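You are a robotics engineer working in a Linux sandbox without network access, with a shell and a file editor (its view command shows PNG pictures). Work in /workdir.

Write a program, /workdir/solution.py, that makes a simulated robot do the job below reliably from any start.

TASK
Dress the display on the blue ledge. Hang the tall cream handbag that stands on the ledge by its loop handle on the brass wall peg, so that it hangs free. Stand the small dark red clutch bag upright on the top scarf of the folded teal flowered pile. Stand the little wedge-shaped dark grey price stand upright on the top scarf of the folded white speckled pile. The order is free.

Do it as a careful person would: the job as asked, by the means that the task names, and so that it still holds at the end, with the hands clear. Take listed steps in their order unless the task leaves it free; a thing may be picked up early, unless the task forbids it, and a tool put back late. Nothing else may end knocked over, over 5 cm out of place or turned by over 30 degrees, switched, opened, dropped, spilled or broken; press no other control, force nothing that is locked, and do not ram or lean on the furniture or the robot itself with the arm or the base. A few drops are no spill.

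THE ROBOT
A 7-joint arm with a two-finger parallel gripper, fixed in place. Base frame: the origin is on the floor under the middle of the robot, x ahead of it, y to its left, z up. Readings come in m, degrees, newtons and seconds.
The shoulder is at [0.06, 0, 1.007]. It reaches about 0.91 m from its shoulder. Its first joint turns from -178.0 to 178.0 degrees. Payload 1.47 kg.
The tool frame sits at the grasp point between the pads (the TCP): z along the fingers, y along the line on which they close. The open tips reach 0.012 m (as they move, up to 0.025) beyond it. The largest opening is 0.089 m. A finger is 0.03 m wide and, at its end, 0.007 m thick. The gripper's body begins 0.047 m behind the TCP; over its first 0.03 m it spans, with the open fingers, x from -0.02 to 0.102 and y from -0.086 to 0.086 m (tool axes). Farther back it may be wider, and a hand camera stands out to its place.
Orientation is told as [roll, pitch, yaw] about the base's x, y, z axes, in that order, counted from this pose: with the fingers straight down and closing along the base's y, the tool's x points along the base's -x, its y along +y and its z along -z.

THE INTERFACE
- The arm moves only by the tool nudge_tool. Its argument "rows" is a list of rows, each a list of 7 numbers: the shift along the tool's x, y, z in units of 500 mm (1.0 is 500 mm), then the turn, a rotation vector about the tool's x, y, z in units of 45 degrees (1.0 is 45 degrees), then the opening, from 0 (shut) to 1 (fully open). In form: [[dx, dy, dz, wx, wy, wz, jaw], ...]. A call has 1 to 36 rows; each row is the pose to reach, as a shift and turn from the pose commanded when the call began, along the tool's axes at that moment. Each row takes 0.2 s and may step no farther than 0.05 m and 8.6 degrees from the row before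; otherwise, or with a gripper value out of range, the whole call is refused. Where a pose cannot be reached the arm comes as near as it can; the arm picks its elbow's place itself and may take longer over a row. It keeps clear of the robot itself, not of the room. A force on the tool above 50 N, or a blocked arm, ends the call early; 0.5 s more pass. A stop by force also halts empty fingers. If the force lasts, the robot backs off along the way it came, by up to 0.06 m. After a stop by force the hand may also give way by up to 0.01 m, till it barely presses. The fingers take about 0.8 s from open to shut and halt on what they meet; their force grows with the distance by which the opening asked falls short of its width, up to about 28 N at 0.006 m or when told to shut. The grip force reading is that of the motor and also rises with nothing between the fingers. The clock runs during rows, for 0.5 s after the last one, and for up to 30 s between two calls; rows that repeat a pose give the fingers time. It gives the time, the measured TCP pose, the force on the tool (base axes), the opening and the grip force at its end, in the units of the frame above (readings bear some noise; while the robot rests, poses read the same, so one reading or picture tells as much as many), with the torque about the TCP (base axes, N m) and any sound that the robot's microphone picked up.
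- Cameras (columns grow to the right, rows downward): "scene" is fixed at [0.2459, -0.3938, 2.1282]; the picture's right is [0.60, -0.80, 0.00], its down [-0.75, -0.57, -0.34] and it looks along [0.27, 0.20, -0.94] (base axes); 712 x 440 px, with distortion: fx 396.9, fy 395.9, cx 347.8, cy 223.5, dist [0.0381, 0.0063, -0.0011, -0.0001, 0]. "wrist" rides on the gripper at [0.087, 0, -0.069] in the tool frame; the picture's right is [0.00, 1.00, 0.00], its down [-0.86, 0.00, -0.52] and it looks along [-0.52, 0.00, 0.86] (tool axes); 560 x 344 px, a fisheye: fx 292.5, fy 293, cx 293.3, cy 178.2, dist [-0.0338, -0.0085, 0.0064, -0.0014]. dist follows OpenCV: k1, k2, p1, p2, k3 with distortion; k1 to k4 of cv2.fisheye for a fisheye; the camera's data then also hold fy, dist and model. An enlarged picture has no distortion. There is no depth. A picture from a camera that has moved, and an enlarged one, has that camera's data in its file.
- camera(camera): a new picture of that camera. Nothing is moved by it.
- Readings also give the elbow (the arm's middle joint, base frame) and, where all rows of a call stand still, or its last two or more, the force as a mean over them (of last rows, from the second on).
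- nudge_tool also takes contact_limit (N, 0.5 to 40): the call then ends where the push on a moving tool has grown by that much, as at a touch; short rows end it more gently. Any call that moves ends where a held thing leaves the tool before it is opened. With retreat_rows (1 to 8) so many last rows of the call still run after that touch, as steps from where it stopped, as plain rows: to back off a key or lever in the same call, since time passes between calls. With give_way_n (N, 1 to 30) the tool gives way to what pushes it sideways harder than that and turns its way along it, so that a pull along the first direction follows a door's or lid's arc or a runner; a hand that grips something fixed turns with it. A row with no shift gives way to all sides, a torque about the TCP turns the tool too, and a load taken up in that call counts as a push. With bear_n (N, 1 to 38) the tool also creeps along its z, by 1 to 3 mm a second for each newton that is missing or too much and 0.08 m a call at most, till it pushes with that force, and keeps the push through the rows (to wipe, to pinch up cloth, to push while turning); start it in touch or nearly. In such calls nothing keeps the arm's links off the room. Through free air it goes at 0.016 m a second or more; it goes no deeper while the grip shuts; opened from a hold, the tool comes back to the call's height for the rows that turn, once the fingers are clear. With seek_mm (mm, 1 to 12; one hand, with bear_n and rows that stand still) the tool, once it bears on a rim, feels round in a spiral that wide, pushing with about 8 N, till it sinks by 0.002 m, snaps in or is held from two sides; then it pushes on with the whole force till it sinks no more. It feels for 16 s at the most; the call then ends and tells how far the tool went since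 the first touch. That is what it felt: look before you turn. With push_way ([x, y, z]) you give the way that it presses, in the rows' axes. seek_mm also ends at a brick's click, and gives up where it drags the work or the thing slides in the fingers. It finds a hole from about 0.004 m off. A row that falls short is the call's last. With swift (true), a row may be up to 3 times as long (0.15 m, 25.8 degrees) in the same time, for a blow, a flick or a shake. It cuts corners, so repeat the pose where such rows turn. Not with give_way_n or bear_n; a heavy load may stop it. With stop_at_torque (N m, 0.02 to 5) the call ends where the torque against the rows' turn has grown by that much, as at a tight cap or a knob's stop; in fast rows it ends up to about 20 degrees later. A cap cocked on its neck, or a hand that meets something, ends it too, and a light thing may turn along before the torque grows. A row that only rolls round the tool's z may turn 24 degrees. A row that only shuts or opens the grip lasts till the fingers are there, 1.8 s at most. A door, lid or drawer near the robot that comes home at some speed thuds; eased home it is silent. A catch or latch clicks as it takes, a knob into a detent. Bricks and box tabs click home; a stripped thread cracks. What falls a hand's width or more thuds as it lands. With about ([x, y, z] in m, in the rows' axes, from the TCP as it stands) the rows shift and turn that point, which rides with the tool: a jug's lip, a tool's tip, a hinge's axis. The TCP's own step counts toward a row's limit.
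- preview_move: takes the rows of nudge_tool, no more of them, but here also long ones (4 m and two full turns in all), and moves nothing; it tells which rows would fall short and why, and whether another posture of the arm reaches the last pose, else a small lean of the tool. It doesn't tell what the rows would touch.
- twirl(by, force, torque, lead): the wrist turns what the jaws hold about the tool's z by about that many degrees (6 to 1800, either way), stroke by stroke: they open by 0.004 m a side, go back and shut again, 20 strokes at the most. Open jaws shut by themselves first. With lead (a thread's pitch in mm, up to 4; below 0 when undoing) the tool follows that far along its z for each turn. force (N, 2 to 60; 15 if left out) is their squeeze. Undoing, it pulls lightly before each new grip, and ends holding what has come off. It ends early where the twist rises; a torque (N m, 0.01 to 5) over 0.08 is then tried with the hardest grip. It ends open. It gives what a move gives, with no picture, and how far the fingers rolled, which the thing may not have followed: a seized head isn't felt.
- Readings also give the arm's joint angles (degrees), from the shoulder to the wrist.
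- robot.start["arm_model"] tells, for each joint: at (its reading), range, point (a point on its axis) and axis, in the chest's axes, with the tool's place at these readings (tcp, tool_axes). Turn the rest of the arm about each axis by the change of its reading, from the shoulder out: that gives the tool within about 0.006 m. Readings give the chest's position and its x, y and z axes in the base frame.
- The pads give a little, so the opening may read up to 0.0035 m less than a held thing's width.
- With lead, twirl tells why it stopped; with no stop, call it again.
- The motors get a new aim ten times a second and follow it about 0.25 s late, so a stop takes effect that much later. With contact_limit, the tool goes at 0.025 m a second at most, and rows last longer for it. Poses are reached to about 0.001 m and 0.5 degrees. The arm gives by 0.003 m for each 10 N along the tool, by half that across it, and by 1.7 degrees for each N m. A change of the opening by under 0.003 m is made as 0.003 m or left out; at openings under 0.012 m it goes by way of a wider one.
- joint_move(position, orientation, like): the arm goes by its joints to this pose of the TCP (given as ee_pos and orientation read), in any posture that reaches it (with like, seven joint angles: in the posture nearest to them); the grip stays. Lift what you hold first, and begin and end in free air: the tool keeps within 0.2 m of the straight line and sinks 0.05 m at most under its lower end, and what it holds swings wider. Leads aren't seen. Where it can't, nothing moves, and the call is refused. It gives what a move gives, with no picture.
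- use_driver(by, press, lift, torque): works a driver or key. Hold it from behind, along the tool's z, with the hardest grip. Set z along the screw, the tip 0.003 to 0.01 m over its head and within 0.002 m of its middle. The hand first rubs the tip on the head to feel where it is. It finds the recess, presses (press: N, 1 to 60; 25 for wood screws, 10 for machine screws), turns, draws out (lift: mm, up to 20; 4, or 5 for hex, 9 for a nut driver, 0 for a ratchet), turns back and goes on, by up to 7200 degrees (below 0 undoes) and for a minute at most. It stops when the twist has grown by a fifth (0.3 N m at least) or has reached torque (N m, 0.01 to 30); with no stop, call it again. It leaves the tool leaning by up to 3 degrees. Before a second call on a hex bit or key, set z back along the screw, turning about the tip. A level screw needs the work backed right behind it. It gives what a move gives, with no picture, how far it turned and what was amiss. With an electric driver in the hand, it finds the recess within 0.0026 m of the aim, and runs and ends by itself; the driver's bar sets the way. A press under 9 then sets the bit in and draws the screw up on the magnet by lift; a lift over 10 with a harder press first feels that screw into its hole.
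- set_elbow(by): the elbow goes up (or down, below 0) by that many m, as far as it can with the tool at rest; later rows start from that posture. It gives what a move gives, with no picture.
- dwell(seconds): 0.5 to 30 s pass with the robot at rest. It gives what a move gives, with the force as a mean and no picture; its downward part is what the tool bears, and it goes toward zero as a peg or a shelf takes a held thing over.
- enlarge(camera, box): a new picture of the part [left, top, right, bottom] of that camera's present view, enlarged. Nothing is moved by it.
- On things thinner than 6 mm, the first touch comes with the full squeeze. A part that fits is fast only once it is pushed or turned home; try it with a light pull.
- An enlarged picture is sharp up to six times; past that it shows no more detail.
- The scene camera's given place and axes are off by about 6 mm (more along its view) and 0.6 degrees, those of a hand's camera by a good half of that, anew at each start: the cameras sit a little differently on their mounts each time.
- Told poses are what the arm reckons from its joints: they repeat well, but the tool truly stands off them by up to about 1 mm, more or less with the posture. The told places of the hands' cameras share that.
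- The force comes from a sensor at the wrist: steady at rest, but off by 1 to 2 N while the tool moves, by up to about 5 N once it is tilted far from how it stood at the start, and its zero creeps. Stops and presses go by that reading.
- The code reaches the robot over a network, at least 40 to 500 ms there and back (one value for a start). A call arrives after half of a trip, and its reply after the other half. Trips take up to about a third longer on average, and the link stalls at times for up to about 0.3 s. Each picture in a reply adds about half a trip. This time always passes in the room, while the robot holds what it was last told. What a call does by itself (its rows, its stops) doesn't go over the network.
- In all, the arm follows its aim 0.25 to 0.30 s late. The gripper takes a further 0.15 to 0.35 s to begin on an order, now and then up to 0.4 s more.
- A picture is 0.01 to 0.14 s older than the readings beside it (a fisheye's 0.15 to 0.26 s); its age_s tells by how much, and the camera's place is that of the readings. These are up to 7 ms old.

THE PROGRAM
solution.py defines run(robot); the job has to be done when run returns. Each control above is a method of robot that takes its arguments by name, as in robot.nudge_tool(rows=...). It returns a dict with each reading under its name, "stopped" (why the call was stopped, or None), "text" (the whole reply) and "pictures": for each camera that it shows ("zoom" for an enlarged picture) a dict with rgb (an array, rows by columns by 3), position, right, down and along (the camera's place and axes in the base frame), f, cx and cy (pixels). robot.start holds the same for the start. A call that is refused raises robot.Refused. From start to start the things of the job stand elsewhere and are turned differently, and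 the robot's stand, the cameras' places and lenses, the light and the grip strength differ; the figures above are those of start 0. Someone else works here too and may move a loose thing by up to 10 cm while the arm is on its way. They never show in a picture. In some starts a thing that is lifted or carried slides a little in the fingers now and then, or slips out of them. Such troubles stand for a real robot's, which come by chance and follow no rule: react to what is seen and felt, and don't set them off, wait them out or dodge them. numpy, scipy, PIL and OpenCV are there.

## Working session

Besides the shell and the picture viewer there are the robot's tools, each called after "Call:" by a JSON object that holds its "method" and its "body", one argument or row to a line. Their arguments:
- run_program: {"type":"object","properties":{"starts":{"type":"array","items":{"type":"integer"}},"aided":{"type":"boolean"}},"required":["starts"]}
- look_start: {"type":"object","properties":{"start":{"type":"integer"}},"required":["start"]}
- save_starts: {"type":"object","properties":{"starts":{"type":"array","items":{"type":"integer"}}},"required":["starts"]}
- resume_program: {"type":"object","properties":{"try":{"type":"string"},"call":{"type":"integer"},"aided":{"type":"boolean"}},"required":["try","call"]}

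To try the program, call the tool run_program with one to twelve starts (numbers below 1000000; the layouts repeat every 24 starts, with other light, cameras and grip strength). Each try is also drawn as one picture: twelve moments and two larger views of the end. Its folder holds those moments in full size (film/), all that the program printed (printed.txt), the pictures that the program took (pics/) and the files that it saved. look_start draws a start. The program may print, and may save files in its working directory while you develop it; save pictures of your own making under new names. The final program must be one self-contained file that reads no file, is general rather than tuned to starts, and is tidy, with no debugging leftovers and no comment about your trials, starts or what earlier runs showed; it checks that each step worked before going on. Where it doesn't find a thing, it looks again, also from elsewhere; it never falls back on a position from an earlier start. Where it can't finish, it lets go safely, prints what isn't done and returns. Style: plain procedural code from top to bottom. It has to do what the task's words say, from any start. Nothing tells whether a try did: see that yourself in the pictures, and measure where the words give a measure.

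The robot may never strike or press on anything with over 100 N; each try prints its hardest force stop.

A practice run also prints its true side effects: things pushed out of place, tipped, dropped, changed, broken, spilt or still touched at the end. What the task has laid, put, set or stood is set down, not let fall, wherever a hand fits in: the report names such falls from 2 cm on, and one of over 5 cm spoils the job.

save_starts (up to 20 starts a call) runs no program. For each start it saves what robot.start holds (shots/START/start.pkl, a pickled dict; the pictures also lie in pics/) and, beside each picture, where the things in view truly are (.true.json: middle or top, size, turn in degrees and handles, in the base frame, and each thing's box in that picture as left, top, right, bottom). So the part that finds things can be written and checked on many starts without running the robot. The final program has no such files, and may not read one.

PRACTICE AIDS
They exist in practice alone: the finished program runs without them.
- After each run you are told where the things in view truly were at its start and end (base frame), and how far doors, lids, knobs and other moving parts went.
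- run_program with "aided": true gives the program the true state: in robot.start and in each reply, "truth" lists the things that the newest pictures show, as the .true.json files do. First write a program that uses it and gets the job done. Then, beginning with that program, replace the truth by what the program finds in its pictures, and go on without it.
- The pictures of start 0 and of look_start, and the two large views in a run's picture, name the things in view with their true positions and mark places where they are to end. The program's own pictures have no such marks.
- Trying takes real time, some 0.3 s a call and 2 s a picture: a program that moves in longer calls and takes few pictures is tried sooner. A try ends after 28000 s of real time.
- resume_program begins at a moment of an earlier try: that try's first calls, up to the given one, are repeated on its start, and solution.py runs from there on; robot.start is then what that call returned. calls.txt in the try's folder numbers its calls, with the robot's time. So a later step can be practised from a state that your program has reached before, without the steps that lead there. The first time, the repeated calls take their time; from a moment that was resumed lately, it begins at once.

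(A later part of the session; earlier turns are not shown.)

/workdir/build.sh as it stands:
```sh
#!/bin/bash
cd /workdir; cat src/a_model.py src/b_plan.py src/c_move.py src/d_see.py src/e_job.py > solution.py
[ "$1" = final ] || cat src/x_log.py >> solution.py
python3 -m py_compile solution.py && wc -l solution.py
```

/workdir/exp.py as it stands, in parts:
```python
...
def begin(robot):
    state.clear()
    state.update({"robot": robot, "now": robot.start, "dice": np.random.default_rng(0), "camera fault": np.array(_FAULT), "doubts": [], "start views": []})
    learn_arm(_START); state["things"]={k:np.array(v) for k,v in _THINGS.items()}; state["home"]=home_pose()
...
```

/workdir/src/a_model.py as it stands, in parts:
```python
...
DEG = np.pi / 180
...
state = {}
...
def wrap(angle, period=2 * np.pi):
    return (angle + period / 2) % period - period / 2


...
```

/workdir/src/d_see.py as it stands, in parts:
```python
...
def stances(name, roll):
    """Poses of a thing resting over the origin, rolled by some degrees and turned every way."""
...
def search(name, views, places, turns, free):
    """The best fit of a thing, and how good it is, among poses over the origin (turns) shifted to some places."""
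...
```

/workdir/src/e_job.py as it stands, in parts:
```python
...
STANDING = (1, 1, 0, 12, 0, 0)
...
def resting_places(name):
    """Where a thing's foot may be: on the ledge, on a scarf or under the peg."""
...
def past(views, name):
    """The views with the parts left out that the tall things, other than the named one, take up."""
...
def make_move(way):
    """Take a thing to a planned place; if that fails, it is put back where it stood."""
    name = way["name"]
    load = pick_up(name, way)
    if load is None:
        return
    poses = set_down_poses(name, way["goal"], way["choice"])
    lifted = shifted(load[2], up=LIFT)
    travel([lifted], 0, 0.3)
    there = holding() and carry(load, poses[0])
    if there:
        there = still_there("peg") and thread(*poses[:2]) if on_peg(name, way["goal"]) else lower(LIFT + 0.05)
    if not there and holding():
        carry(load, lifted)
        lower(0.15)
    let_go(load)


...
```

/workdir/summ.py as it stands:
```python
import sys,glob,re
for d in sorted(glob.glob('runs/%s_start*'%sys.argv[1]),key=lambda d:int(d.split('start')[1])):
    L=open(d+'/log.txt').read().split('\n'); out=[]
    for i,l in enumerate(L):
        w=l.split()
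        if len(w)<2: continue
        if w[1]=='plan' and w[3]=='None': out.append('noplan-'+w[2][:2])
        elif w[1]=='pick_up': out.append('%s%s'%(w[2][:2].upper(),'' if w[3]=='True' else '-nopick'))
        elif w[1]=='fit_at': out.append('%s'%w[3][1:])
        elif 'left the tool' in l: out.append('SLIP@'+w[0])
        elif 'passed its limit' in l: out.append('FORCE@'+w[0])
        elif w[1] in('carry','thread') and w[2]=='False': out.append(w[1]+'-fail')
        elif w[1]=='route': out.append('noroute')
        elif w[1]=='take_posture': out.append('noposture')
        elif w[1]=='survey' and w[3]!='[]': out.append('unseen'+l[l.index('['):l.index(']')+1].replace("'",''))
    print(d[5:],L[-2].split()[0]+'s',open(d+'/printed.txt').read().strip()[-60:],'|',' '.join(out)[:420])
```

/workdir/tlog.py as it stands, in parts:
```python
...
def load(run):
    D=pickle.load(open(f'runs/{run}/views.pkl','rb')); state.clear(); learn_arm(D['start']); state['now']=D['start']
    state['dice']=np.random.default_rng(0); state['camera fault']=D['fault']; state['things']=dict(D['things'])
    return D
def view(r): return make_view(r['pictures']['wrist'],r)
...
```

```bash
cd /workdir && cat tlog.py | head -40; ls runs | tail -30; cat tplan.py | head -30; cat runs/016_start85/log.txt | head -80
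```

```text
import sys,time,pickle,glob
import lib
exec(''.join(open('src/'+f).read() for f in ('a_model.py','b_plan.py','c_move.py','d_see.py','e_job.py')))
np.set_printoptions(precision=3,suppress=True,linewidth=170)
def load(run):
    D=pickle.load(open(f'runs/{run}/views.pkl','rb')); state.clear(); learn_arm(D['start']); state['now']=D['start']
    state['dice']=np.random.default_rng(0); state['camera fault']=D['fault']; state['things']=dict(D['things'])
    return D
def view(r): return make_view(r['pictures']['wrist'],r)
def truth(r):
    t=r['truth']; t=t['things'] if isinstance(t,dict) else t; o={}
    for a in t:
        k={"handbag": "handbag", "clutch bag": "clutch", "price stand": "stand"}.get(a["name"])
        if k: o[k]=np.array([*a['centre'][:2],a['foot_top_z'][0],a['yaw']*DEG,0,0])
    return o
def draw(im,view,name,pose,col=(0,255,0),k=1):
    mid,vec,a,b=OUTLINE[name].transpose(1,0,2); eye=to_local(pose,view['position'])
    m=(((eye-mid)*a).sum(1)>0)!=(((eye-mid)*b).sum(1)>0)
    for p,q in zip(mid[m]-vec[m]/2,mid[m]+vec[m]/2):
        u=(np.transpose(project(view,to_base(pose,[p,q])))+0.5)*k-0.5
        if np.abs(u).max()<5000: cv2.line(im,tuple(np.int32(u[0]*16)),tuple(np.int32(u[1]*16)),col,1,cv2.LINE_AA,4)
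def P(p):
    L = state["things"]["ledge"]
    return "None" if p is None else "(%.3f %.3f %.3f|%.0f %.0f %.0f)" % (*to_local(L, p[:3]), wrap(p[3] - L[3]) / DEG, p[4] / DEG, p[5] / DEG)
def gray(a): return cv2.cvtColor(np.uint8(255*np.clip(a,0,1)),cv2.COLOR_GRAY2BGR)
def crop(im,v,p,h,k=1):
    u,w=[int(a*k)+h for a in project(v,np.array(p))]; im=cv2.copyMakeBorder(im,h,h,h,h,0); u=np.clip(u,h,im.shape[1]-h); w=np.clip(w,h,im.shape[0]-h)
    return im[w-h:w+h,u-h:u+h]
def why(q,hands,balls,things):
    track,miss=follow(q,hands[None]); Q=track[0]; out=[]
    for n,p in things.items():
        full=BOXES[n]
        for bi,b in enumerate(full):
            BOXES[n]=[b]; lim=state['arm']['limits']; state['arm']['limits']=np.array([[-99,99]]*7)
            r=room_left(Q,balls,{n:p})
            if r.min()<0.5:
                k=r.argmin(); ra=room_left(Q[k:k+1],balls[:0],{n:p})[0]
                j=np.argmin([room_left(Q[k:k+1],balls[j:j+1],{n:p})[0] for j in range(len(balls))])
                out.append('%s%d %.2f@%d %s'%(n,bi,r.min(),k,'arm' if ra<=r.min()+1e-6 else 'ball%d'%j))
            state['arm']['limits']=lim
010_start30
010_start31
010_start32
010_start33
010_start34
010_start35
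010_start36
010_start37
011_start3
011_start48
012_start73
012_start74
012_start75
012_start76
012_start77
012_start78
013_start78
014_start78
015_start78
016_start79
016_start80
016_start81
016_start82
016_start83
016_start84
016_start85
016_start86
017_start85
018_start85
019_start80
from tlog import *
def setup(s):
    d,t=lib.load(s%24); T={k:np.r_[v,0,0] for k,v in lib.truth_of(t).items()}; state.clear(); learn_arm(d); state['now']=d
    state['dice']=np.random.default_rng(0)
    L=T['ledge']; T['peg']=np.r_[to_base(L,[0.257,0,0.408]),L[3:]]; T['rack']=np.r_[to_base(L,[0.26,-0.439,0]),L[3:]]; T['robot']=np.zeros(6)
    T['dark scarf']=np.r_[to_base(L,[0.111,-0.28,0]),L[3:]-[9*DEG,0,0]]; T['teal'][:3]=to_base(T['teal'],[0.005,0.003,0])
    state['things']=T
    if s<24: return ''
    rng=np.random.default_rng(s); n=['stand','clutch','handbag'][(s//24)%3]
    for _ in range(1000):
        a=rng.uniform(0,2*np.pi); p=T[n]+np.r_[rng.uniform(0.04,0.1)*np.array([np.cos(a),np.sin(a)]),0,rng.uniform(-0.3,0.3),0,0]
        b=np.reshape(BOXES[n][0],(3,2)); pts=grid(p,np.linspace(*b[0],9),np.linspace(*b[1],5),[0.003]); l=to_local(L,pts)
        if l[:,0].min()<0.005 or l[:,0].max()>0.415 or l[:,1].max()>0.222: continue
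        if any((np.abs(to_local(T[o],pts)[:,:2])<np.array(BOXES[o][0][1:4:2])+0.01).all(1).any() for o in('stand','clutch','handbag','rack','teal','dark scarf') if o!=n): continue
        T[n]=p; return n+P(p)
if __name__=='__main__':
  for s in map(int,sys.argv[1:]):
    m=setup(s); state['home']=home_pose(); todo=['stand','clutch','handbag']; out=[]
    t0=time.time()
    for _ in range(7):
        p=todo and next_move(todo)
        if not p: break
        n=p['name']; state['things'][n]=goal_pose(n,p['goal']); c=p['choice']
        if in_place(n): todo.remove(n)
        out.append('%s%s p%d %d/%d c%.1f'%(n[:2],'' if in_place(n) else ' ASIDE'+P(state['things'][n]),p['posture'],round(c[0]/DEG),round(c[1]/DEG),p['cost']))
    print(s,'FAIL %s'%todo if todo else 'ok',m,'%.0fs'%(time.time()-t0),' | '.join(out),flush=True)
   5.2       TRUE handbag [0.12, 0.071, 0.178] -111 0
   5.2       TRUE stand [0.319, -0.205, 0.016] 6 0
   5.2       TRUE clutch [0.132, -0.133, 0.05] 0 0
  24.4 search handbag (0.101 0.077 0.000|70 0 0) 0.43 
  24.4 search clutch (0.115 -0.128 0.000|0 0 0) 0.55 
  24.4 search stand (0.306 -0.198 0.000|6 0 0) 0.81 
  24.4 survey unseen [] stand(0.305 -0.199 0.000|6 0 0) clutch(0.116 -0.128 0.000|-0 0 0) handbag(0.102 0.077 0.000|69 0 0) peg(0.258 0.014 0.410|0 0 0) [10s]
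  37.7 plan stand (0.108 -0.651 0.020|36 0 0) posture 0 turn -90 lean 30 up 0.02 heading -54 cost 0.1 
  46.1     nudge (0.301 -0.164 0.101|-84 30 0) F [0.7, -0.4, -0.4] op 0.084 
  46.1 fit_at stand 0.86 share 1.00 
  50.1     nudge (0.304 -0.194 0.028|-84 30 -0) F [0.7, -0.6, -0.6] op 0.084 
  50.1 fit_at stand 0.71 share 0.84 
  52.8     nudge (0.304 -0.194 0.029|-84 30 0) F [0.7, -0.2, -0.4] op 0.066 
  52.8 pick_up stand True (0.305 -0.199 0.000|6 0 0) op 0.066 
  54.0     nudge (0.304 -0.194 0.050|-84 30 0) F [0.7, -0.5, -1.5] op 0.066 
  54.0       TRUE stand [0.305, -0.198, 0.037] 6 0
  61.5     nudge (0.074 -0.267 0.104|-43 30 -0) F [1.0, -0.1, -1.4] op 0.066 
  61.5       TRUE stand [0.077, -0.269, 0.091] 47 0
  68.4     nudge (0.106 -0.647 0.071|-54 30 0) F [0.7, -0.4, -1.0] op 0.066 
  68.4       TRUE stand [0.107, -0.65, 0.058] 36 0
  68.4 carry True op 0.066 
  70.8     nudge (0.106 -0.647 0.049|-54 30 0) F [0.8, -0.1, 0.0] op 0.066 stopped in row 5: the force on the tool changed by as much a
  70.8       TRUE stand [0.107, -0.65, 0.036] 36 0
  70.8 lower True 
  72.5     nudge (0.106 -0.647 0.049|-54 30 0) F [0.9, -0.2, 0.0] op 0.0887 
  75.0     nudge (0.094 -0.631 0.144|-54 30 0) F [0.9, -0.1, 0.0] op 0.0887 
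  75.0 make_move end 
  96.2 search handbag (0.100 0.075 0.000|69 0 0) 0.40 
  96.2 search clutch (0.116 -0.128 0.000|180 0 0) 0.61 
  96.2 search stand (0.105 -0.651 0.020|39 0 0) 0.71 
  96.2 survey unseen [] stand(0.107 -0.652 0.020|37 0 0) clutch(0.116 -0.128 0.000|180 0 0) handbag(0.102 0.076 0.000|69 0 0) peg(0.258 0.014 0.410|0 0 0) [6s]
 106.2 plan clutch (0.092 -0.497 0.040|2 0 0) posture 0 turn 180 lean 7 up 0.09 heading 2 cost 1.6 
 111.7     nudge (0.121 -0.129 0.162|-0 7 -0) F [0.1, 0.0, 0.1] op 0.0822 
 111.7 fit_at clutch 0.57 share 1.00 
 116.2     nudge (0.118 -0.129 0.071|-0 7 -0) F [0.3, -0.1, 0.4] op 0.0822 
 116.2 fit_at clutch 0.53 share 0.76 
 118.2     nudge (0.118 -0.129 0.071|-0 7 -0) F [0.3, -0.1, 0.5] op 0.066 
 119.4     nudge (0.118 -0.129 0.071|-0 7 -0) F [0.3, -0.4, 0.6] op 0.0608 
 120.9     nudge (0.118 -0.129 0.071|-0 7 -0) F [0.5, -0.2, 1.8] op 0.0567 
 122.9     nudge (0.118 -0.129 0.072|-0 7 0) F [-0.3, -0.3, 3.3] op 0.0524 
 124.4     nudge (0.118 -0.129 0.071|-0 7 0) F [0.1, 0.2, -2.0] op 0.0484 stopped in row 2: the force on the tool passed its limit at 
 125.2     nudge (0.118 -0.129 0.078|-0 7 0) F [0.2, 0.2, -1.7] op 0.048 
 125.2       TRUE clutch [0.118, -0.127, 0.058] 0 0
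 126.7     nudge (0.118 -0.129 0.078|-0 7 0) F [0.3, 0.2, -1.9] op 0.0412 
 126.7 pick_up clutch True (0.116 -0.128 0.000|180 0 0) op 0.0412 
 127.8     nudge (0.119 -0.128 0.094|-0 7 0) F [0.0, 0.1, -2.2] op 0.0412 
 127.8       TRUE clutch [0.119, -0.126, 0.072] 0 1
 134.4     nudge (0.110 -0.280 0.113|13 7 0) F [0.2, 0.2, -1.8] op 0.0412 
 134.4       TRUE clutch [0.11, -0.278, 0.091] 13 1
 140.7     nudge (0.094 -0.497 0.134|1 7 -0) F [-0.1, -0.1, -1.9] op 0.0412 
 140.7       TRUE clutch [0.094, -0.495, 0.113] 2 1
 140.7 carry True op 0.0412 
 143.1     nudge (0.094 -0.497 0.110|2 7 -0) F [0.4, 0.0, -1.4] op 0.0415 stopped in row 5: the force on the tool changed by as much a
 143.1       TRUE clutch [0.094, -0.495, 0.09] 2 1
 143.1       TRUE fs0.170/0.90 [0.088, -0.497, 0.034] 4 0
 143.1       TRUE fs0.170/0.89 [0.095, -0.497, 0.024] -3 0
 143.1       TRUE fs0.170/0.89 [0.091, -0.497, 0.015] -2 0
 143.1 lower True 
 144.8     nudge (0.094 -0.497 0.110|2 7 0) F [0.2, -0.1, 0.2] op 0.0691 
 144.8       TRUE fs0.170/0.90 [0.095, -0.497, 0.025] -3 0
 147.2     nudge (0.089 -0.497 0.210|2 7 0) F [0.2, 0.1, 0.1] op 0.0691 
 147.2 make_move end 
 168.5 search handbag (0.101 0.075 0.000|70 0 0) 0.44 
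 168.5 search clutch (0.093 -0.497 0.040|2 0 0) 0.34 
 168.5 search stand (0.105 -0.650 0.020|-144 0 0) 0.67 
 168.5 survey unseen [] stand(0.107 -0.652 0.020|-144 0 0) clutch(0.092 -0.496 0.040|2 0 0) handbag(0.102 0.076 0.000|69 0 0) peg(0.258 0.014 0.410|0 0 0) [5s]
 177.9 plan handbag (0.323 0.014 0.074|66 0 0) posture 2 turn 0 lean 85 up 0.01 heading 66 cost 1.3 
 186.7     nudge (0.071 -0.004 0.373|70 85 0) F [-0.4, 0.7, 2.3] op 0.0499 
 188.3     nudge (0.072 -0.003 0.374|69 65 -0) F [-0.5, 0.9, 2.1] op 0.0499 
 188.3 fit_at handbag 0.36 share 0.96 
 190.3     nudge (0.071 -0.004 0.374|69 85 -0) F [-0.5, 0.7, 2.3] op 0.0499 
 194.4     nudge (0.101 0.070 0.351|69 85 -0) F [-0.4, 0.6, 2.3] op 0.0499 
 194.4 fit_at handbag 0.52 share 0.52 
 196.7     nudge (0.100 0.070 0.351|69 85 -0) F [-0.7, 0.6, 2.4] op 0.0081 
 196.7 pick_up handbag True (0.102 0.076 0.000|69 0 0) op 0.0081 
 198.0     nudge (0.100 0.071 0.373|70 85 0) F [-0.4, 0.6, -0.9] op 0.0081 
 198.0       TRUE handbag [0.101, 0.078, 0.2] -111 0
 201.3     nudge (0.225 0.009 0.450|66 85 0) F [-0.2, 0.4, -1.1] op 0.0081 
 201.3       TRUE handbag [0.228, 0.015, 0.276] -114 0
 201.3 carry True op 0.0081 
```

```bash
cd /workdir && cat > t1.py <<'EOF'
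from tlog import *
for run in sorted(glob.glob('runs/016_*'))+sorted(glob.glob('runs/012_*')):
    D=load(run[5:]); T=state['things']
    V=D['views']; 
    vs=[view(r) for r in V[-(5 if True else 6):]]
    out=[]
    for n in ('teal','white'):
        pose,fit=search(n,past(vs,n),resting_places(n),stances(n,0),STANDING)
        out.append('%s %.2f d=%.3f dyaw %.0f'%(n,fit,np.linalg.norm(pose[:2]-T[n][:2]),wrap(pose[3]-T[n][3],np.pi)/DEG))
    print(run,*out,flush=True)
EOF
OMP_NUM_THREADS=1 python3 t1.py
```

```text
runs/016_start79 teal 0.15 d=0.144 dyaw -59 white 0.57 d=0.002 dyaw 1
runs/016_start80 teal 0.12 d=0.498 dyaw -71 white 0.23 d=0.603 dyaw -42
runs/016_start81 teal 0.18 d=0.140 dyaw -66 white 0.59 d=0.002 dyaw 0
runs/016_start82 teal 0.16 d=0.117 dyaw 31 white 0.52 d=0.001 dyaw 0
runs/016_start83 teal 0.15 d=0.144 dyaw -65 white 0.48 d=0.005 dyaw 3
runs/016_start84 teal 0.16 d=0.142 dyaw -60 white 0.62 d=0.001 dyaw 1
runs/016_start85 teal 0.13 d=0.145 dyaw 45 white 0.53 d=0.004 dyaw 2
runs/016_start86 teal 0.17 d=0.138 dyaw -62 white 0.18 d=0.073 dyaw 8
runs/012_start73 teal 0.43 d=0.002 dyaw -0 white 0.53 d=0.002 dyaw -1
runs/012_start74 teal 0.16 d=0.149 dyaw -46 white 0.62 d=0.002 dyaw 2
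runs/012_start75 teal 0.10 d=0.146 dyaw 44 white 0.18 d=0.602 dyaw -21
runs/012_start76 teal 0.20 d=0.144 dyaw -64 white 0.56 d=0.002 dyaw 1
runs/012_start77 teal 0.23 d=0.025 dyaw 2 white 0.65 d=0.002 dyaw 1
runs/012_start78 teal 0.20 d=0.146 dyaw -56 white 0.57 d=0.002 dyaw 0
```

```bash
cd /workdir && sed -i 's/else lower(LIFT + 0.05)/else lower(LIFT + 0.012)/' src/e_job.py && sed -i 's/"doubts": \[\], "start views"/"doubts": [], "dead ends": 0, "start views"/' exp.py && ./build.sh
```

```text
1288 solution.py
```

Call:
{"method": "run_program", "body": {
  "starts": [87,88,89,90,91,92,93,94,95,96],
  "aided": true
}}

```text
start 87: the program ran to its end; ended at 333 s after 126 calls; force stops 0; side effects: none; picture: runs/020_start87/film.png
truly, at the start (base frame, m): handbag middle [0.533, 0.184, 1.048], turned -96.0 degrees; brass scarf peg top [0.81, 0.1, 1.28], turned 0.0 degrees; price stand middle [0.771, -0.185, 0.886], turned 33.0 degrees; folded scarf middle [0.58, -0.555, 0.885], turned -2.0 degrees; clutch bag middle [0.649, -0.042, 0.92], turned 7.0 degrees; folded scarf middle [0.561, -0.41, 0.905], turned 4.0 degrees
truly, at the end (base frame, m): handbag middle [0.795, 0.1, 1.122], turned -90.0 degrees; brass scarf peg top [0.81, 0.1, 1.28], turned 0.0 degrees; price stand middle [0.58, -0.558, 0.906], turned 37.0 degrees; folded scarf middle [0.58, -0.555, 0.885], turned -2.0 degrees; clutch bag middle [0.561, -0.418, 0.96], turned 3.0 degrees; folded scarf middle [0.561, -0.41, 0.905], turned 4.0 degrees; silk scarf middle [0.648, -0.339, 1.039], its own corners [[0.595, -0.358, 0.956], [0.695, -0.356, 0.954], [0.701, -0.32, 0.958], [0.601, -0.322, 0.957]], 14% lying open
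The display is dressed.

start 88: the program ran to its end; ended at 314 s after 105 calls; force stops 0; side effects: none; picture: runs/020_start88/film.png
truly, at the start (base frame, m): handbag middle [0.501, -0.033, 1.048], turned 9.0 degrees; brass scarf peg top [0.76, 0.0, 1.28], turned 0.0 degrees; price stand middle [0.739, -0.265, 0.886], turned -140.0 degrees; folded scarf middle [0.53, -0.655, 0.885], turned -2.0 degrees; clutch bag middle [0.54, -0.14, 0.92], turned 0.0 degrees; folded scarf middle [0.511, -0.51, 0.905], turned 4.0 degrees
truly, at the end (base frame, m): handbag middle [0.748, 0.0, 1.122], turned 90.0 degrees; brass scarf peg top [0.76, 0.0, 1.28], turned 0.0 degrees; price stand middle [0.529, -0.656, 0.906], turned -142.0 degrees; folded scarf middle [0.53, -0.655, 0.885], turned -2.0 degrees; clutch bag middle [0.517, -0.506, 0.96], turned -171.0 degrees; folded scarf middle [0.511, -0.51, 0.905], turned 4.0 degrees
The display is dressed.

start 89: the program ran to its end; ended at 431 s after 165 calls; force stops 0; side effects: none; picture: runs/020_start89/film.png
truly, at the start (base frame, m): handbag middle [0.612, 0.135, 1.048], turned -71.0 degrees; brass scarf peg top [0.76, 0.05, 1.28], turned 0.0 degrees; price stand middle [0.793, -0.211, 0.886], turned -120.0 degrees; folded scarf middle [0.53, -0.605, 0.885], turned -2.0 degrees; clutch bag middle [0.544, -0.068, 0.92], turned 151.0 degrees; folded scarf middle [0.511, -0.46, 0.905], turned 4.0 degrees
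truly, at the end (base frame, m): handbag middle [0.743, 0.05, 1.122], turned -91.0 degrees; brass scarf peg top [0.76, 0.05, 1.28], turned 0.0 degrees; price stand middle [0.534, -0.608, 0.906], turned -143.0 degrees; folded scarf middle [0.53, -0.605, 0.885], turned -2.0 degrees; clutch bag middle [0.518, -0.458, 0.96], turned -178.0 degrees; folded scarf middle [0.511, -0.46, 0.905], turned 4.0 degrees; silk scarf middle [0.598, -0.389, 1.039], its own corners [[0.545, -0.408, 0.956], [0.645, -0.406, 0.954], [0.651, -0.37, 0.958], [0.551, -0.372, 0.957]], 14% lying open
The display is dressed.

start 90: the program ran to its end; ended at 351 s after 127 calls; force stops 0; side effects: none; picture: runs/020_start90/film.png
truly, at the start (base frame, m): handbag middle [0.47, 0.167, 1.048], turned 101.0 degrees; brass scarf peg top [0.76, 0.05, 1.28], turned 0.0 degrees; price stand middle [0.729, -0.175, 0.886], turned 154.0 degrees; folded scarf middle [0.53, -0.605, 0.885], turned -2.0 degrees; clutch bag middle [0.54, -0.09, 0.92], turned 0.0 degrees; folded scarf middle [0.511, -0.46, 0.905], turned 4.0 degrees
truly, at the end (base frame, m): handbag middle [0.746, 0.05, 1.122], turned 90.0 degrees; brass scarf peg top [0.76, 0.05, 1.28], turned 0.0 degrees; price stand middle [0.534, -0.604, 0.906], turned 40.0 degrees; folded scarf middle [0.53, -0.605, 0.885], turned -2.0 degrees; clutch bag middle [0.508, -0.467, 0.96], turned 2.0 degrees; folded scarf middle [0.511, -0.46, 0.905], turned 4.0 degrees; silk scarf middle [0.598, -0.389, 1.039], its own corners [[0.545, -0.408, 0.956], [0.645, -0.406, 0.954], [0.651, -0.37, 0.958], [0.551, -0.372, 0.957]], 14% lying open
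The display is dressed.

start 91: the program ran to its end; ended at 573 s after 213 calls; force stops 0; side effects: none; picture: runs/020_start91/film.png
truly, at the start (base frame, m): handbag middle [0.61, 0.108, 1.048], turned 172.0 degrees; brass scarf peg top [0.81, 0.1, 1.28], turned 0.0 degrees; price stand middle [0.829, -0.114, 0.886], turned -159.0 degrees; folded scarf middle [0.58, -0.555, 0.885], turned -2.0 degrees; clutch bag middle [0.59, -0.04, 0.92], turned 0.0 degrees; folded scarf middle [0.561, -0.41, 0.905], turned 4.0 degrees
truly, at the end (base frame, m): handbag middle [0.795, 0.1, 1.122], turned -90.0 degrees; brass scarf peg top [0.81, 0.1, 1.28], turned 0.0 degrees; price stand middle [0.857, -0.132, 0.886], turned -179.0 degrees; folded scarf middle [0.58, -0.555, 0.885], turned -2.0 degrees; clutch bag middle [0.556, -0.418, 0.96], turned 3.0 degrees; folded scarf middle [0.561, -0.41, 0.905], turned 4.0 degrees; silk scarf middle [0.648, -0.339, 1.039], its own corners [[0.595, -0.358, 0.956], [0.695, -0.356, 0.954], [0.701, -0.32, 0.958], [0.601, -0.322, 0.957]], 14% lying open
Not done: stand

start 92: the program ran to its end; ended at 329 s after 121 calls; force stops 0; side effects: none; picture: runs/020_start92/film.png
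truly, at the start (base frame, m): handbag middle [0.583, 0.101, 1.048], turned 78.0 degrees; brass scarf peg top [0.81, 0.05, 1.28], turned 0.0 degrees; price stand middle [0.745, -0.143, 0.886], turned -128.0 degrees; folded scarf middle [0.58, -0.605, 0.885], turned -2.0 degrees; clutch bag middle [0.59, -0.09, 0.92], turned 0.0 degrees; folded scarf middle [0.561, -0.46, 0.905], turned 4.0 degrees
truly, at the end (base frame, m): handbag middle [0.795, 0.05, 1.122], turned 90.0 degrees; brass scarf peg top [0.81, 0.05, 1.28], turned 0.0 degrees; price stand middle [0.58, -0.609, 0.906], turned -143.0 degrees; folded scarf middle [0.58, -0.605, 0.885], turned -2.0 degrees; clutch bag middle [0.564, -0.457, 0.96], turned -176.0 degrees; folded scarf middle [0.561, -0.46, 0.905], turned 4.0 degrees
The display is dressed.

start 93: the program ran to its end; ended at 298 s after 101 calls; force stops 0; side effects: none; picture: runs/020_start93/film.png
truly, at the start (base frame, m): handbag middle [0.6, 0.118, 1.048], turned -150.0 degrees; brass scarf peg top [0.76, 0.05, 1.28], turned 0.0 degrees; price stand middle [0.72, -0.21, 0.886], turned 65.0 degrees; folded scarf middle [0.53, -0.605, 0.885], turned -2.0 degrees; clutch bag middle [0.526, -0.064, 0.92], turned -172.0 degrees; folded scarf middle [0.511, -0.46, 0.905], turned 4.0 degrees
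truly, at the end (base frame, m): handbag middle [0.746, 0.05, 1.122], turned -90.0 degrees; brass scarf peg top [0.76, 0.05, 1.28], turned 0.0 degrees; price stand middle [0.531, -0.608, 0.906], turned 38.0 degrees; folded scarf middle [0.53, -0.605, 0.885], turned -2.0 degrees; clutch bag middle [0.517, -0.458, 0.96], turned -178.0 degrees; folded scarf middle [0.511, -0.46, 0.905], turned 4.0 degrees; silk scarf middle [0.598, -0.389, 1.039], its own corners [[0.545, -0.408, 0.956], [0.645, -0.406, 0.954], [0.651, -0.37, 0.958], [0.551, -0.372, 0.957]], 14% lying open
The display is dressed.

start 94: the program ran to its end; ended at 269 s after 101 calls; force stops 0; side effects: none; picture: runs/020_start94/film.png
truly, at the start (base frame, m): handbag middle [0.597, 0.128, 1.048], turned -124.0 degrees; brass scarf peg top [0.76, 0.1, 1.28], turned 0.0 degrees; price stand middle [0.683, -0.081, 0.886], turned 58.0 degrees; folded scarf middle [0.53, -0.555, 0.885], turned -2.0 degrees; clutch bag middle [0.54, -0.04, 0.92], turned 0.0 degrees; folded scarf middle [0.511, -0.41, 0.905], turned 4.0 degrees
truly, at the end (base frame, m): handbag middle [0.745, 0.1, 1.122], turned -90.0 degrees; brass scarf peg top [0.76, 0.1, 1.28], turned 0.0 degrees; price stand middle [0.529, -0.557, 0.906], turned 37.0 degrees; folded scarf middle [0.53, -0.555, 0.885], turned -2.0 degrees; clutch bag middle [0.507, -0.418, 0.96], turned 2.0 degrees; folded scarf middle [0.511, -0.41, 0.905], turned 4.0 degrees; silk scarf middle [0.598, -0.339, 1.039], its own corners [[0.545, -0.358, 0.956], [0.645, -0.356, 0.954], [0.651, -0.321, 0.958], [0.551, -0.322, 0.957]], 14% lying open; tote bag middle [0.63, -0.3, 1.664], turned -49.0 degrees
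The display is dressed.

start 95: the program ran to its end; ended at 433 s after 137 calls; force stops 0; side effects: none; picture: runs/020_start95/film.png
truly, at the start (base frame, m): handbag middle [0.477, 0.085, 1.048], turned 41.0 degrees; brass scarf peg top [0.71, 0.05, 1.28], turned 0.0 degrees; price stand middle [0.694, -0.158, 0.886], turned -166.0 degrees; folded scarf middle [0.48, -0.605, 0.885], turned -2.0 degrees; clutch bag middle [0.541, -0.097, 0.92], turned 1.0 degrees; folded scarf middle [0.461, -0.46, 0.905], turned 4.0 degrees
truly, at the end (base frame, m): handbag middle [0.64, 0.05, 1.122], turned 90.0 degrees; brass scarf peg top [0.71, 0.05, 1.28], turned 0.0 degrees; price stand middle [0.48, -0.606, 0.906], turned -142.0 degrees; folded scarf middle [0.48, -0.605, 0.885], turned -2.0 degrees; clutch bag middle [0.458, -0.466, 0.96], turned 2.0 degrees; folded scarf middle [0.461, -0.46, 0.905], turned 4.0 degrees; silk scarf middle [0.548, -0.389, 1.039], its own corners [[0.495, -0.408, 0.956], [0.595, -0.406, 0.954], [0.601, -0.37, 0.958], [0.501, -0.372, 0.957]], 14% lying open; tote bag middle [0.58, -0.35, 1.664], turned -49.0 degrees
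Not done: handbag

start 96: the program ran to its end; ended at 348 s after 124 calls; force stops 0; side effects: none; picture: runs/020_start96/film.png
truly, at the start (base frame, m): handbag middle [0.5, 0.183, 1.048], turned -91.0 degrees; brass scarf peg top [0.76, 0.05, 1.28], turned 0.0 degrees; price stand middle [0.706, -0.168, 0.886], turned 66.0 degrees; folded scarf middle [0.53, -0.605, 0.885], turned -2.0 degrees; clutch bag middle [0.603, -0.046, 0.92], turned -10.0 degrees; folded scarf middle [0.511, -0.46, 0.905], turned 4.0 degrees
truly, at the end (base frame, m): handbag middle [0.749, 0.05, 1.122], turned -90.0 degrees; brass scarf peg top [0.76, 0.05, 1.28], turned 0.0 degrees; price stand middle [0.53, -0.609, 0.906], turned 37.0 degrees; folded scarf middle [0.53, -0.605, 0.885], turned -2.0 degrees; clutch bag middle [0.52, -0.459, 0.96], turned -178.0 degrees; folded scarf middle [0.511, -0.46, 0.905], turned 4.0 degrees; silk scarf middle [0.598, -0.389, 1.039], its own corners [[0.545, -0.408, 0.956], [0.645, -0.406, 0.954], [0.651, -0.37, 0.958], [0.551, -0.372, 0.957]], 14% lying open
The display is dressed.
```

```bash
cd /workdir && python3 summ.py 020; echo; grep -v "nudge\|TRUE fs" runs/020_start91/log.txt | cut -c1-190 | head -70
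```

```text
020_start87 319.1s The display is dressed. | .85 .54 ST .59 .36 CL SLIP@134.5 carry-fail .55 .36 CL .40 HA
020_start88 299.8s The display is dressed. | .88 .60 ST .54 .41 CL noroute noroute noroute noroute noroute .51 HA
020_start89 418.1s The display is dressed. | .44 ST-nopick .42 .23 ST-nopick .42 .24 ST-nopick .86 .86 ST .66 .44 CL .46 HA
020_start90 338.7s The display is dressed. | .84 .58 ST .64 .42 CL SLIP@149.1 carry-fail .61 .33 CL .35 HA
020_start91 560.7s Not done: stand | .91 .83 ST SLIP@60.6 SLIP@63.2 carry-fail noplan-st .56 .38 CL noplan-st noplan-st noplan-st noplan-st noplan-st noplan-st .36 HA noplan-st noplan-st noplan-st noplan-st noplan-st noplan-st .31 HA noplan-st noplan-st noplan-st noplan-st noplan-st noplan-st .32 HA noplan-st noplan-st noplan-st noplan-st noplan-st noplan-st .37 HA noplan-st noplan-st noplan-st noplan-st noplan-st noplan-st noplan-st noplan-st noplan-st
020_start92 314.2s The display is dressed. | .83 ST-nopick .80 .64 ST .61 .51 CL .43 HA
020_start93 284.6s The display is dressed. | .73 .55 ST .62 .41 CL .46 HA
020_start94 259.1s The display is dressed. | .73 .56 ST .75 .57 CL .58 HA
020_start95 419.3s Not done: handbag | .89 .81 ST .59 .40 CL .41 HA SLIP@263.8 thread-fail noplan-ha noplan-ha noplan-ha noplan-ha noplan-ha noplan-ha noplan-ha noplan-ha noplan-ha
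020_start96 333.8s The display is dressed. | .78 .37 ST-nopick .76 .37 ST .40 .46 CL .36 HA

   5.2       TRUE handbag [0.143, 0.007, 0.178] 172 0
   5.2       TRUE stand [0.361, -0.216, 0.016] -159 0
   5.2       TRUE clutch [0.122, -0.141, 0.05] 0 0
  29.4 search handbag (0.143 0.005 0.000|-9 0 0) 0.56 
  29.4 search clutch (0.121 -0.142 0.000|179 0 0) 0.65 
  29.4 search stand (0.359 -0.216 0.000|20 0 0) 0.72 
  29.4 tag_shown (0.121 -0.142 0.000|179 0 0) -0.10 
  29.4 tag_shown (0.121 -0.142 0.000|-1 0 0) 0.31 
  29.4 survey unseen [] stand(0.358 -0.216 0.000|20 0 0) clutch(0.120 -0.141 0.000|-1 0 0) handbag(0.141 0.007 0.000|-9 0 0) peg(0.262 -0.000 0.408|0 0 0) [11s]
  45.0 plan stand (0.109 -0.659 0.020|37 0 0) posture 0 turn -73 lean 30 up 0.07 heading -53 cost 1.4 
  52.2 fit_at stand 0.91 share 1.00 
  57.1 fit_at stand 0.83 share 0.83 
  59.5       TRUE stand [0.36, -0.218, 0.018] -160 3
  59.5 pick_up stand True (0.358 -0.216 0.000|20 0 0) op 0.0704 
  60.6       TRUE stand [0.365, -0.22, 0.016] -166 0
  63.2       TRUE stand [0.387, -0.234, 0.016] -179 0
  64.2 carry False op 0.0 
  67.7 make_move end 
  93.7 search handbag (0.142 0.006 0.000|-10 0 0) 0.57 
  93.7 search clutch (0.120 -0.141 0.000|-1 0 0) 0.71 
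  93.7 search stand (0.386 -0.234 0.000|1 0 0) 0.69 
  93.7 tag_shown (0.120 -0.141 0.000|-1 0 0) 0.27 
  93.7 tag_shown (0.120 -0.141 0.000|179 0 0) -0.10 
  93.7 survey unseen [] stand(0.386 -0.234 0.000|1 0 0) clutch(0.120 -0.141 0.000|-1 0 0) handbag(0.142 0.007 0.000|-10 0 0) peg(0.262 -0.000 0.408|0 0 0) [8s]
 105.5 plan stand None 
 105.5 plan clutch (0.085 -0.519 0.040|2 0 0) posture 0 turn 0 lean 14 up 0.07 heading 2 cost 0.8 
 110.9 fit_at clutch 0.56 share 1.00 
 115.5 fit_at clutch 0.38 share 0.84 
 118.2 pick_up clutch True (0.120 -0.141 0.000|-1 0 0) op 0.0297 
 119.6       TRUE clutch [0.121, -0.141, 0.07] 1 0
 126.2       TRUE clutch [0.052, -0.321, 0.141] 13 0
 132.1       TRUE clutch [0.085, -0.519, 0.111] 3 0
 132.1 carry True op 0.0297 
 133.9       TRUE clutch [0.085, -0.518, 0.089] 3 0
 133.9 lower True 
 137.8 make_move end 
 163.8 search handbag (0.141 0.006 0.000|-9 0 0) 0.61 
 163.8 search clutch (0.083 -0.518 0.040|-177 0 0) 0.62 
 163.8 search stand (0.385 -0.233 0.000|1 0 0) 0.70 
 163.8 tag_shown (0.083 -0.518 0.040|-177 0 0) -0.90 
 163.8 tag_shown (0.083 -0.518 0.040|3 0 0) 0.00 
 163.8 survey unseen [] stand(0.386 -0.234 0.000|1 0 0) clutch(0.084 -0.517 0.040|3 0 0) handbag(0.141 0.006 0.000|-10 0 0) peg(0.262 -0.000 0.408|0 0 0) [7s]
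 175.9 plan stand None 
 175.9 plan handbag (0.327 -0.000 0.072|54 0 0) posture 2 turn 0 lean 75 up 0.04 heading 54 cost 2.7 
 175.9 plan stand None 
 175.9 plan handbag (0.146 0.027 0.000|70 0 0) posture 2 turn 0 lean 65 up 0.01 heading 70 cost 0.7 
 175.9 plan stand None 
 175.9 plan stand None 
 175.9 plan handbag (0.141 -0.007 0.000|66 0 0) posture 2 turn 0 lean 65 up 0.01 heading 66 cost 0.6 
 175.9 plan stand None 
 175.9 plan stand None 
 183.5 fit_at handbag 0.36 share 0.96 
 190.9 pick_up handbag True (0.141 0.006 0.000|-10 0 0) op 0.0079 
 192.1       TRUE handbag [0.142, 0.005, 0.2] 171 0
 200.0       TRUE handbag [0.146, 0.027, 0.2] -110 0
 200.0 carry True op 0.0079 
 201.9       TRUE handbag [0.147, 0.027, 0.178] -110 0
 201.9 lower True 
 205.8 make_move end 
 233.7 search handbag (0.145 0.025 0.000|70 0 0) 0.47 
 233.7 search clutch (0.086 -0.518 0.040|2 0 0) 0.61 
 233.7 search stand (0.386 -0.233 0.000|1 0 0) 0.64 
 233.7 tag_shown (0.086 -0.518 0.040|2 0 0) 0.00 
 233.7 tag_shown (0.086 -0.518 0.040|-178 0 0) -0.64 
 233.7 survey unseen [] stand(0.386 -0.233 0.000|1 0 0) clutch(0.084 -0.517 0.040|3 0 0) handbag(0.146 0.026 0.000|70 0 0) peg(0.262 -0.000 0.408|0 0 0) [7s]
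 244.6 plan stand None 
 244.6 plan handbag (0.327 -0.000 0.072|66 0 0) posture 2 turn 0 lean 95 up 0.01 heading 66 cost 1.8 
 244.6 plan stand None 
 244.6 plan handbag (0.126 0.066 0.000|65 0 0) posture 0 turn 0 lean 85 up 0.01 heading 65 cost 0.3 
 244.6 plan stand None 
```

```bash
cd /workdir && grep -v "TRUE fs" runs/020_start95/log.txt | cut -c1-190 | awk '$1>150' | head -90
```

```text
 153.6 plan clutch (0.089 -0.522 0.040|2 0 0) posture 0 turn 0 lean 14 up 0.07 heading 2 cost 0.7 
 160.4     nudge (0.183 -0.151 0.164|2 14 0) F [0.3, -0.1, 0.4] op 0.076 
 160.4 fit_at clutch 0.59 share 1.00 
 162.3     nudge (0.182 -0.151 0.164|2 14 0) F [0.5, -0.2, 0.3] op 0.076 
 166.1     nudge (0.182 -0.151 0.094|2 14 0) F [0.3, 0.0, 0.0] op 0.076 
 166.1 fit_at clutch 0.40 share 0.83 
 169.1     nudge (0.182 -0.150 0.096|2 14 -0) F [0.2, -0.4, 2.8] op 0.0288 
 169.1 pick_up clutch True (0.171 -0.151 0.000|2 0 0) op 0.0288 
 170.7     nudge (0.182 -0.151 0.116|2 14 0) F [-0.1, 0.3, -1.8] op 0.0288 
 170.7       TRUE clutch [0.172, -0.151, 0.07] 1 1
 177.2     nudge (0.092 -0.286 0.177|-11 14 0) F [0.3, 0.1, -1.8] op 0.0288 
 177.2       TRUE clutch [0.082, -0.283, 0.131] -12 0
 183.5     nudge (0.101 -0.520 0.155|2 14 0) F [0.5, -0.2, -1.8] op 0.0288 
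 183.5       TRUE clutch [0.091, -0.52, 0.11] 2 0
 183.5 carry True op 0.0288 
 185.7     nudge (0.101 -0.521 0.135|2 14 0) F [0.1, 0.0, -1.6] op 0.0288 stopped in row 3: the force on the tool changed by as much a
 185.7       TRUE clutch [0.09, -0.521, 0.09] 2 0
 185.7 lower True 
 187.4     nudge (0.100 -0.521 0.135|2 14 0) F [-0.1, 0.0, 0.2] op 0.0573 
 190.2     nudge (0.091 -0.521 0.234|2 14 0) F [0.3, -0.1, 0.1] op 0.0573 
 190.2 make_move end 
 224.9 search handbag (0.104 0.033 0.000|40 0 0) 0.45 
 224.9 search clutch (0.088 -0.521 0.040|1 0 0) 0.57 
 224.9 search stand (0.112 -0.658 0.020|37 0 0) 0.62 
 224.9 tag_shown (0.088 -0.521 0.040|1 0 0) 0.00 
 224.9 tag_shown (0.088 -0.521 0.040|-179 0 0) -0.66 
 224.9 survey unseen [] stand(0.114 -0.660 0.020|39 0 0) clutch(0.089 -0.521 0.040|1 0 0) handbag(0.104 0.031 0.000|41 0 0) peg(0.259 -0.003 0.410|0 0 0) [6s]
 236.3 plan handbag (0.324 -0.003 0.074|72 0 0) posture 1 turn 15 lean 85 up 0.06 heading 72 cost 2.2 
 246.1     nudge (0.089 0.010 0.413|56 85 0) F [-1.2, 2.7, 0.4] op 0.05 
 246.1 fit_at handbag 0.41 share 0.39 
 248.0     nudge (0.090 0.009 0.414|56 85 -0) F [-1.4, 2.3, 0.7] op 0.05 
 251.5     nudge (0.101 0.026 0.351|56 85 0) F [-1.6, 2.5, 0.4] op 0.05 
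 253.9     nudge (0.101 0.027 0.351|56 85 0) F [-1.1, 3.2, 1.1] op 0.008 
 253.9       TRUE handbag [0.105, 0.033, 0.178] 55 0
 253.9 pick_up handbag True (0.104 0.031 0.000|41 0 0) op 0.008 
 255.5     nudge (0.101 0.026 0.374|56 85 -0) F [-1.1, 2.7, -2.5] op 0.008 
 255.5       TRUE handbag [0.106, 0.032, 0.201] 56 0
 258.9     nudge (0.228 -0.008 0.451|72 85 -0) F [-1.9, 3.1, -3.1] op 0.008 
 258.9       TRUE handbag [0.231, -0.001, 0.278] 72 0
 258.9 carry True op 0.008 
 260.7     nudge (0.226 -0.008 0.450|72 85 0) F [-1.4, 3.1, -3.0] op 0.008 
 260.7       TRUE handbag [0.228, -0.002, 0.277] 72 0
 263.8     nudge (0.273 -0.009 0.449|72 85 0) F [-1.6, 2.6, 0.5] op 0.0 stopped in row 3: the held thing left the tool; the commande
 263.8       TRUE handbag [0.27, -0.004, 0.252] 89 0
 263.8 thread False 
 265.2     nudge (0.273 -0.009 0.450|72 85 -0) F [-2.0, 3.3, 0.5] op 0.0 
 267.8     nudge (0.248 -0.084 0.477|72 85 -0) F [-1.5, 3.3, 0.2] op 0.0 
 267.8 make_move end 
 303.4 search handbag (0.269 -0.004 0.074|92 0 0) 0.66 
 303.4 search clutch (0.089 -0.521 0.040|1 0 0) 0.57 
 303.4 search stand (0.111 -0.659 0.020|37 0 0) 0.64 
 303.4 tag_shown (0.089 -0.521 0.040|1 0 0) 0.00 
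 303.4 tag_shown (0.089 -0.521 0.040|-179 0 0) -0.64 
 303.4 survey unseen [] stand(0.114 -0.660 0.020|39 0 0) clutch(0.088 -0.521 0.040|2 0 0) handbag(0.268 -0.004 0.074|92 0 0) peg(0.259 -0.003 0.410|0 0 0) [7s]
 315.6 plan handbag None 
 315.6 plan handbag None 
 315.6 plan handbag None 
 342.8 search handbag (0.269 -0.004 0.074|92 0 0) 0.64 
 342.8 search clutch (0.087 -0.522 0.040|-178 0 0) 0.55 
 342.8 search clutch (0.086 -0.494 0.077|0 0 99) 0.52 
 342.8 search stand (0.112 -0.659 0.020|38 0 0) 0.61 
 342.8 tag_shown (0.087 -0.522 0.040|-178 0 0) -0.93 
 342.8 tag_shown (0.087 -0.522 0.040|2 0 0) 0.00 
 342.8 survey unseen [] stand(0.114 -0.661 0.020|39 0 0) clutch(0.088 -0.521 0.040|2 0 0) handbag(0.268 -0.004 0.074|91 0 0) peg(0.259 -0.003 0.410|0 0 0) [9s]
 356.5 plan handbag None 
 356.5 plan handbag None 
 356.5 plan handbag None 
 381.9 search handbag (0.269 -0.003 0.074|92 0 0) 0.66 
 381.9 search clutch (0.089 -0.521 0.040|-179 0 0) 0.56 
 381.9 search stand (0.111 -0.659 0.020|37 0 0) 0.63 
 381.9 tag_shown (0.089 -0.521 0.040|-179 0 0) -0.73 
 381.9 tag_shown (0.089 -0.521 0.040|1 0 0) 0.00 
 381.9 survey unseen [] stand(0.114 -0.660 0.020|39 0 0) clutch(0.089 -0.521 0.040|2 0 0) handbag(0.268 -0.004 0.074|92 0 0) peg(0.259 -0.003 0.410|0 0 0) [7s]
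 393.4 plan handbag None 
 393.4 plan handbag None 
 393.4 plan handbag None 
 419.3 search handbag (0.270 -0.003 0.074|92 0 0) 0.65 
 419.3 search clutch (0.088 -0.521 0.040|2 0 0) 0.52 
 419.3 search clutch (0.088 -0.493 0.079|0 0 101) 0.52 
 419.3 search stand (0.111 -0.659 0.020|38 0 0) 0.63 
 419.3 tag_shown (0.088 -0.521 0.040|2 0 0) 0.00 
 419.3 tag_shown (0.088 -0.521 0.040|-178 0 0) -0.65 
 419.3 survey unseen [] stand(0.114 -0.660 0.020|39 0 0) clutch(0.089 -0.520 0.040|2 0 0) handbag(0.268 -0.004 0.074|92 0 0) peg(0.259 -0.003 0.410|0 0 0) [8s]
```

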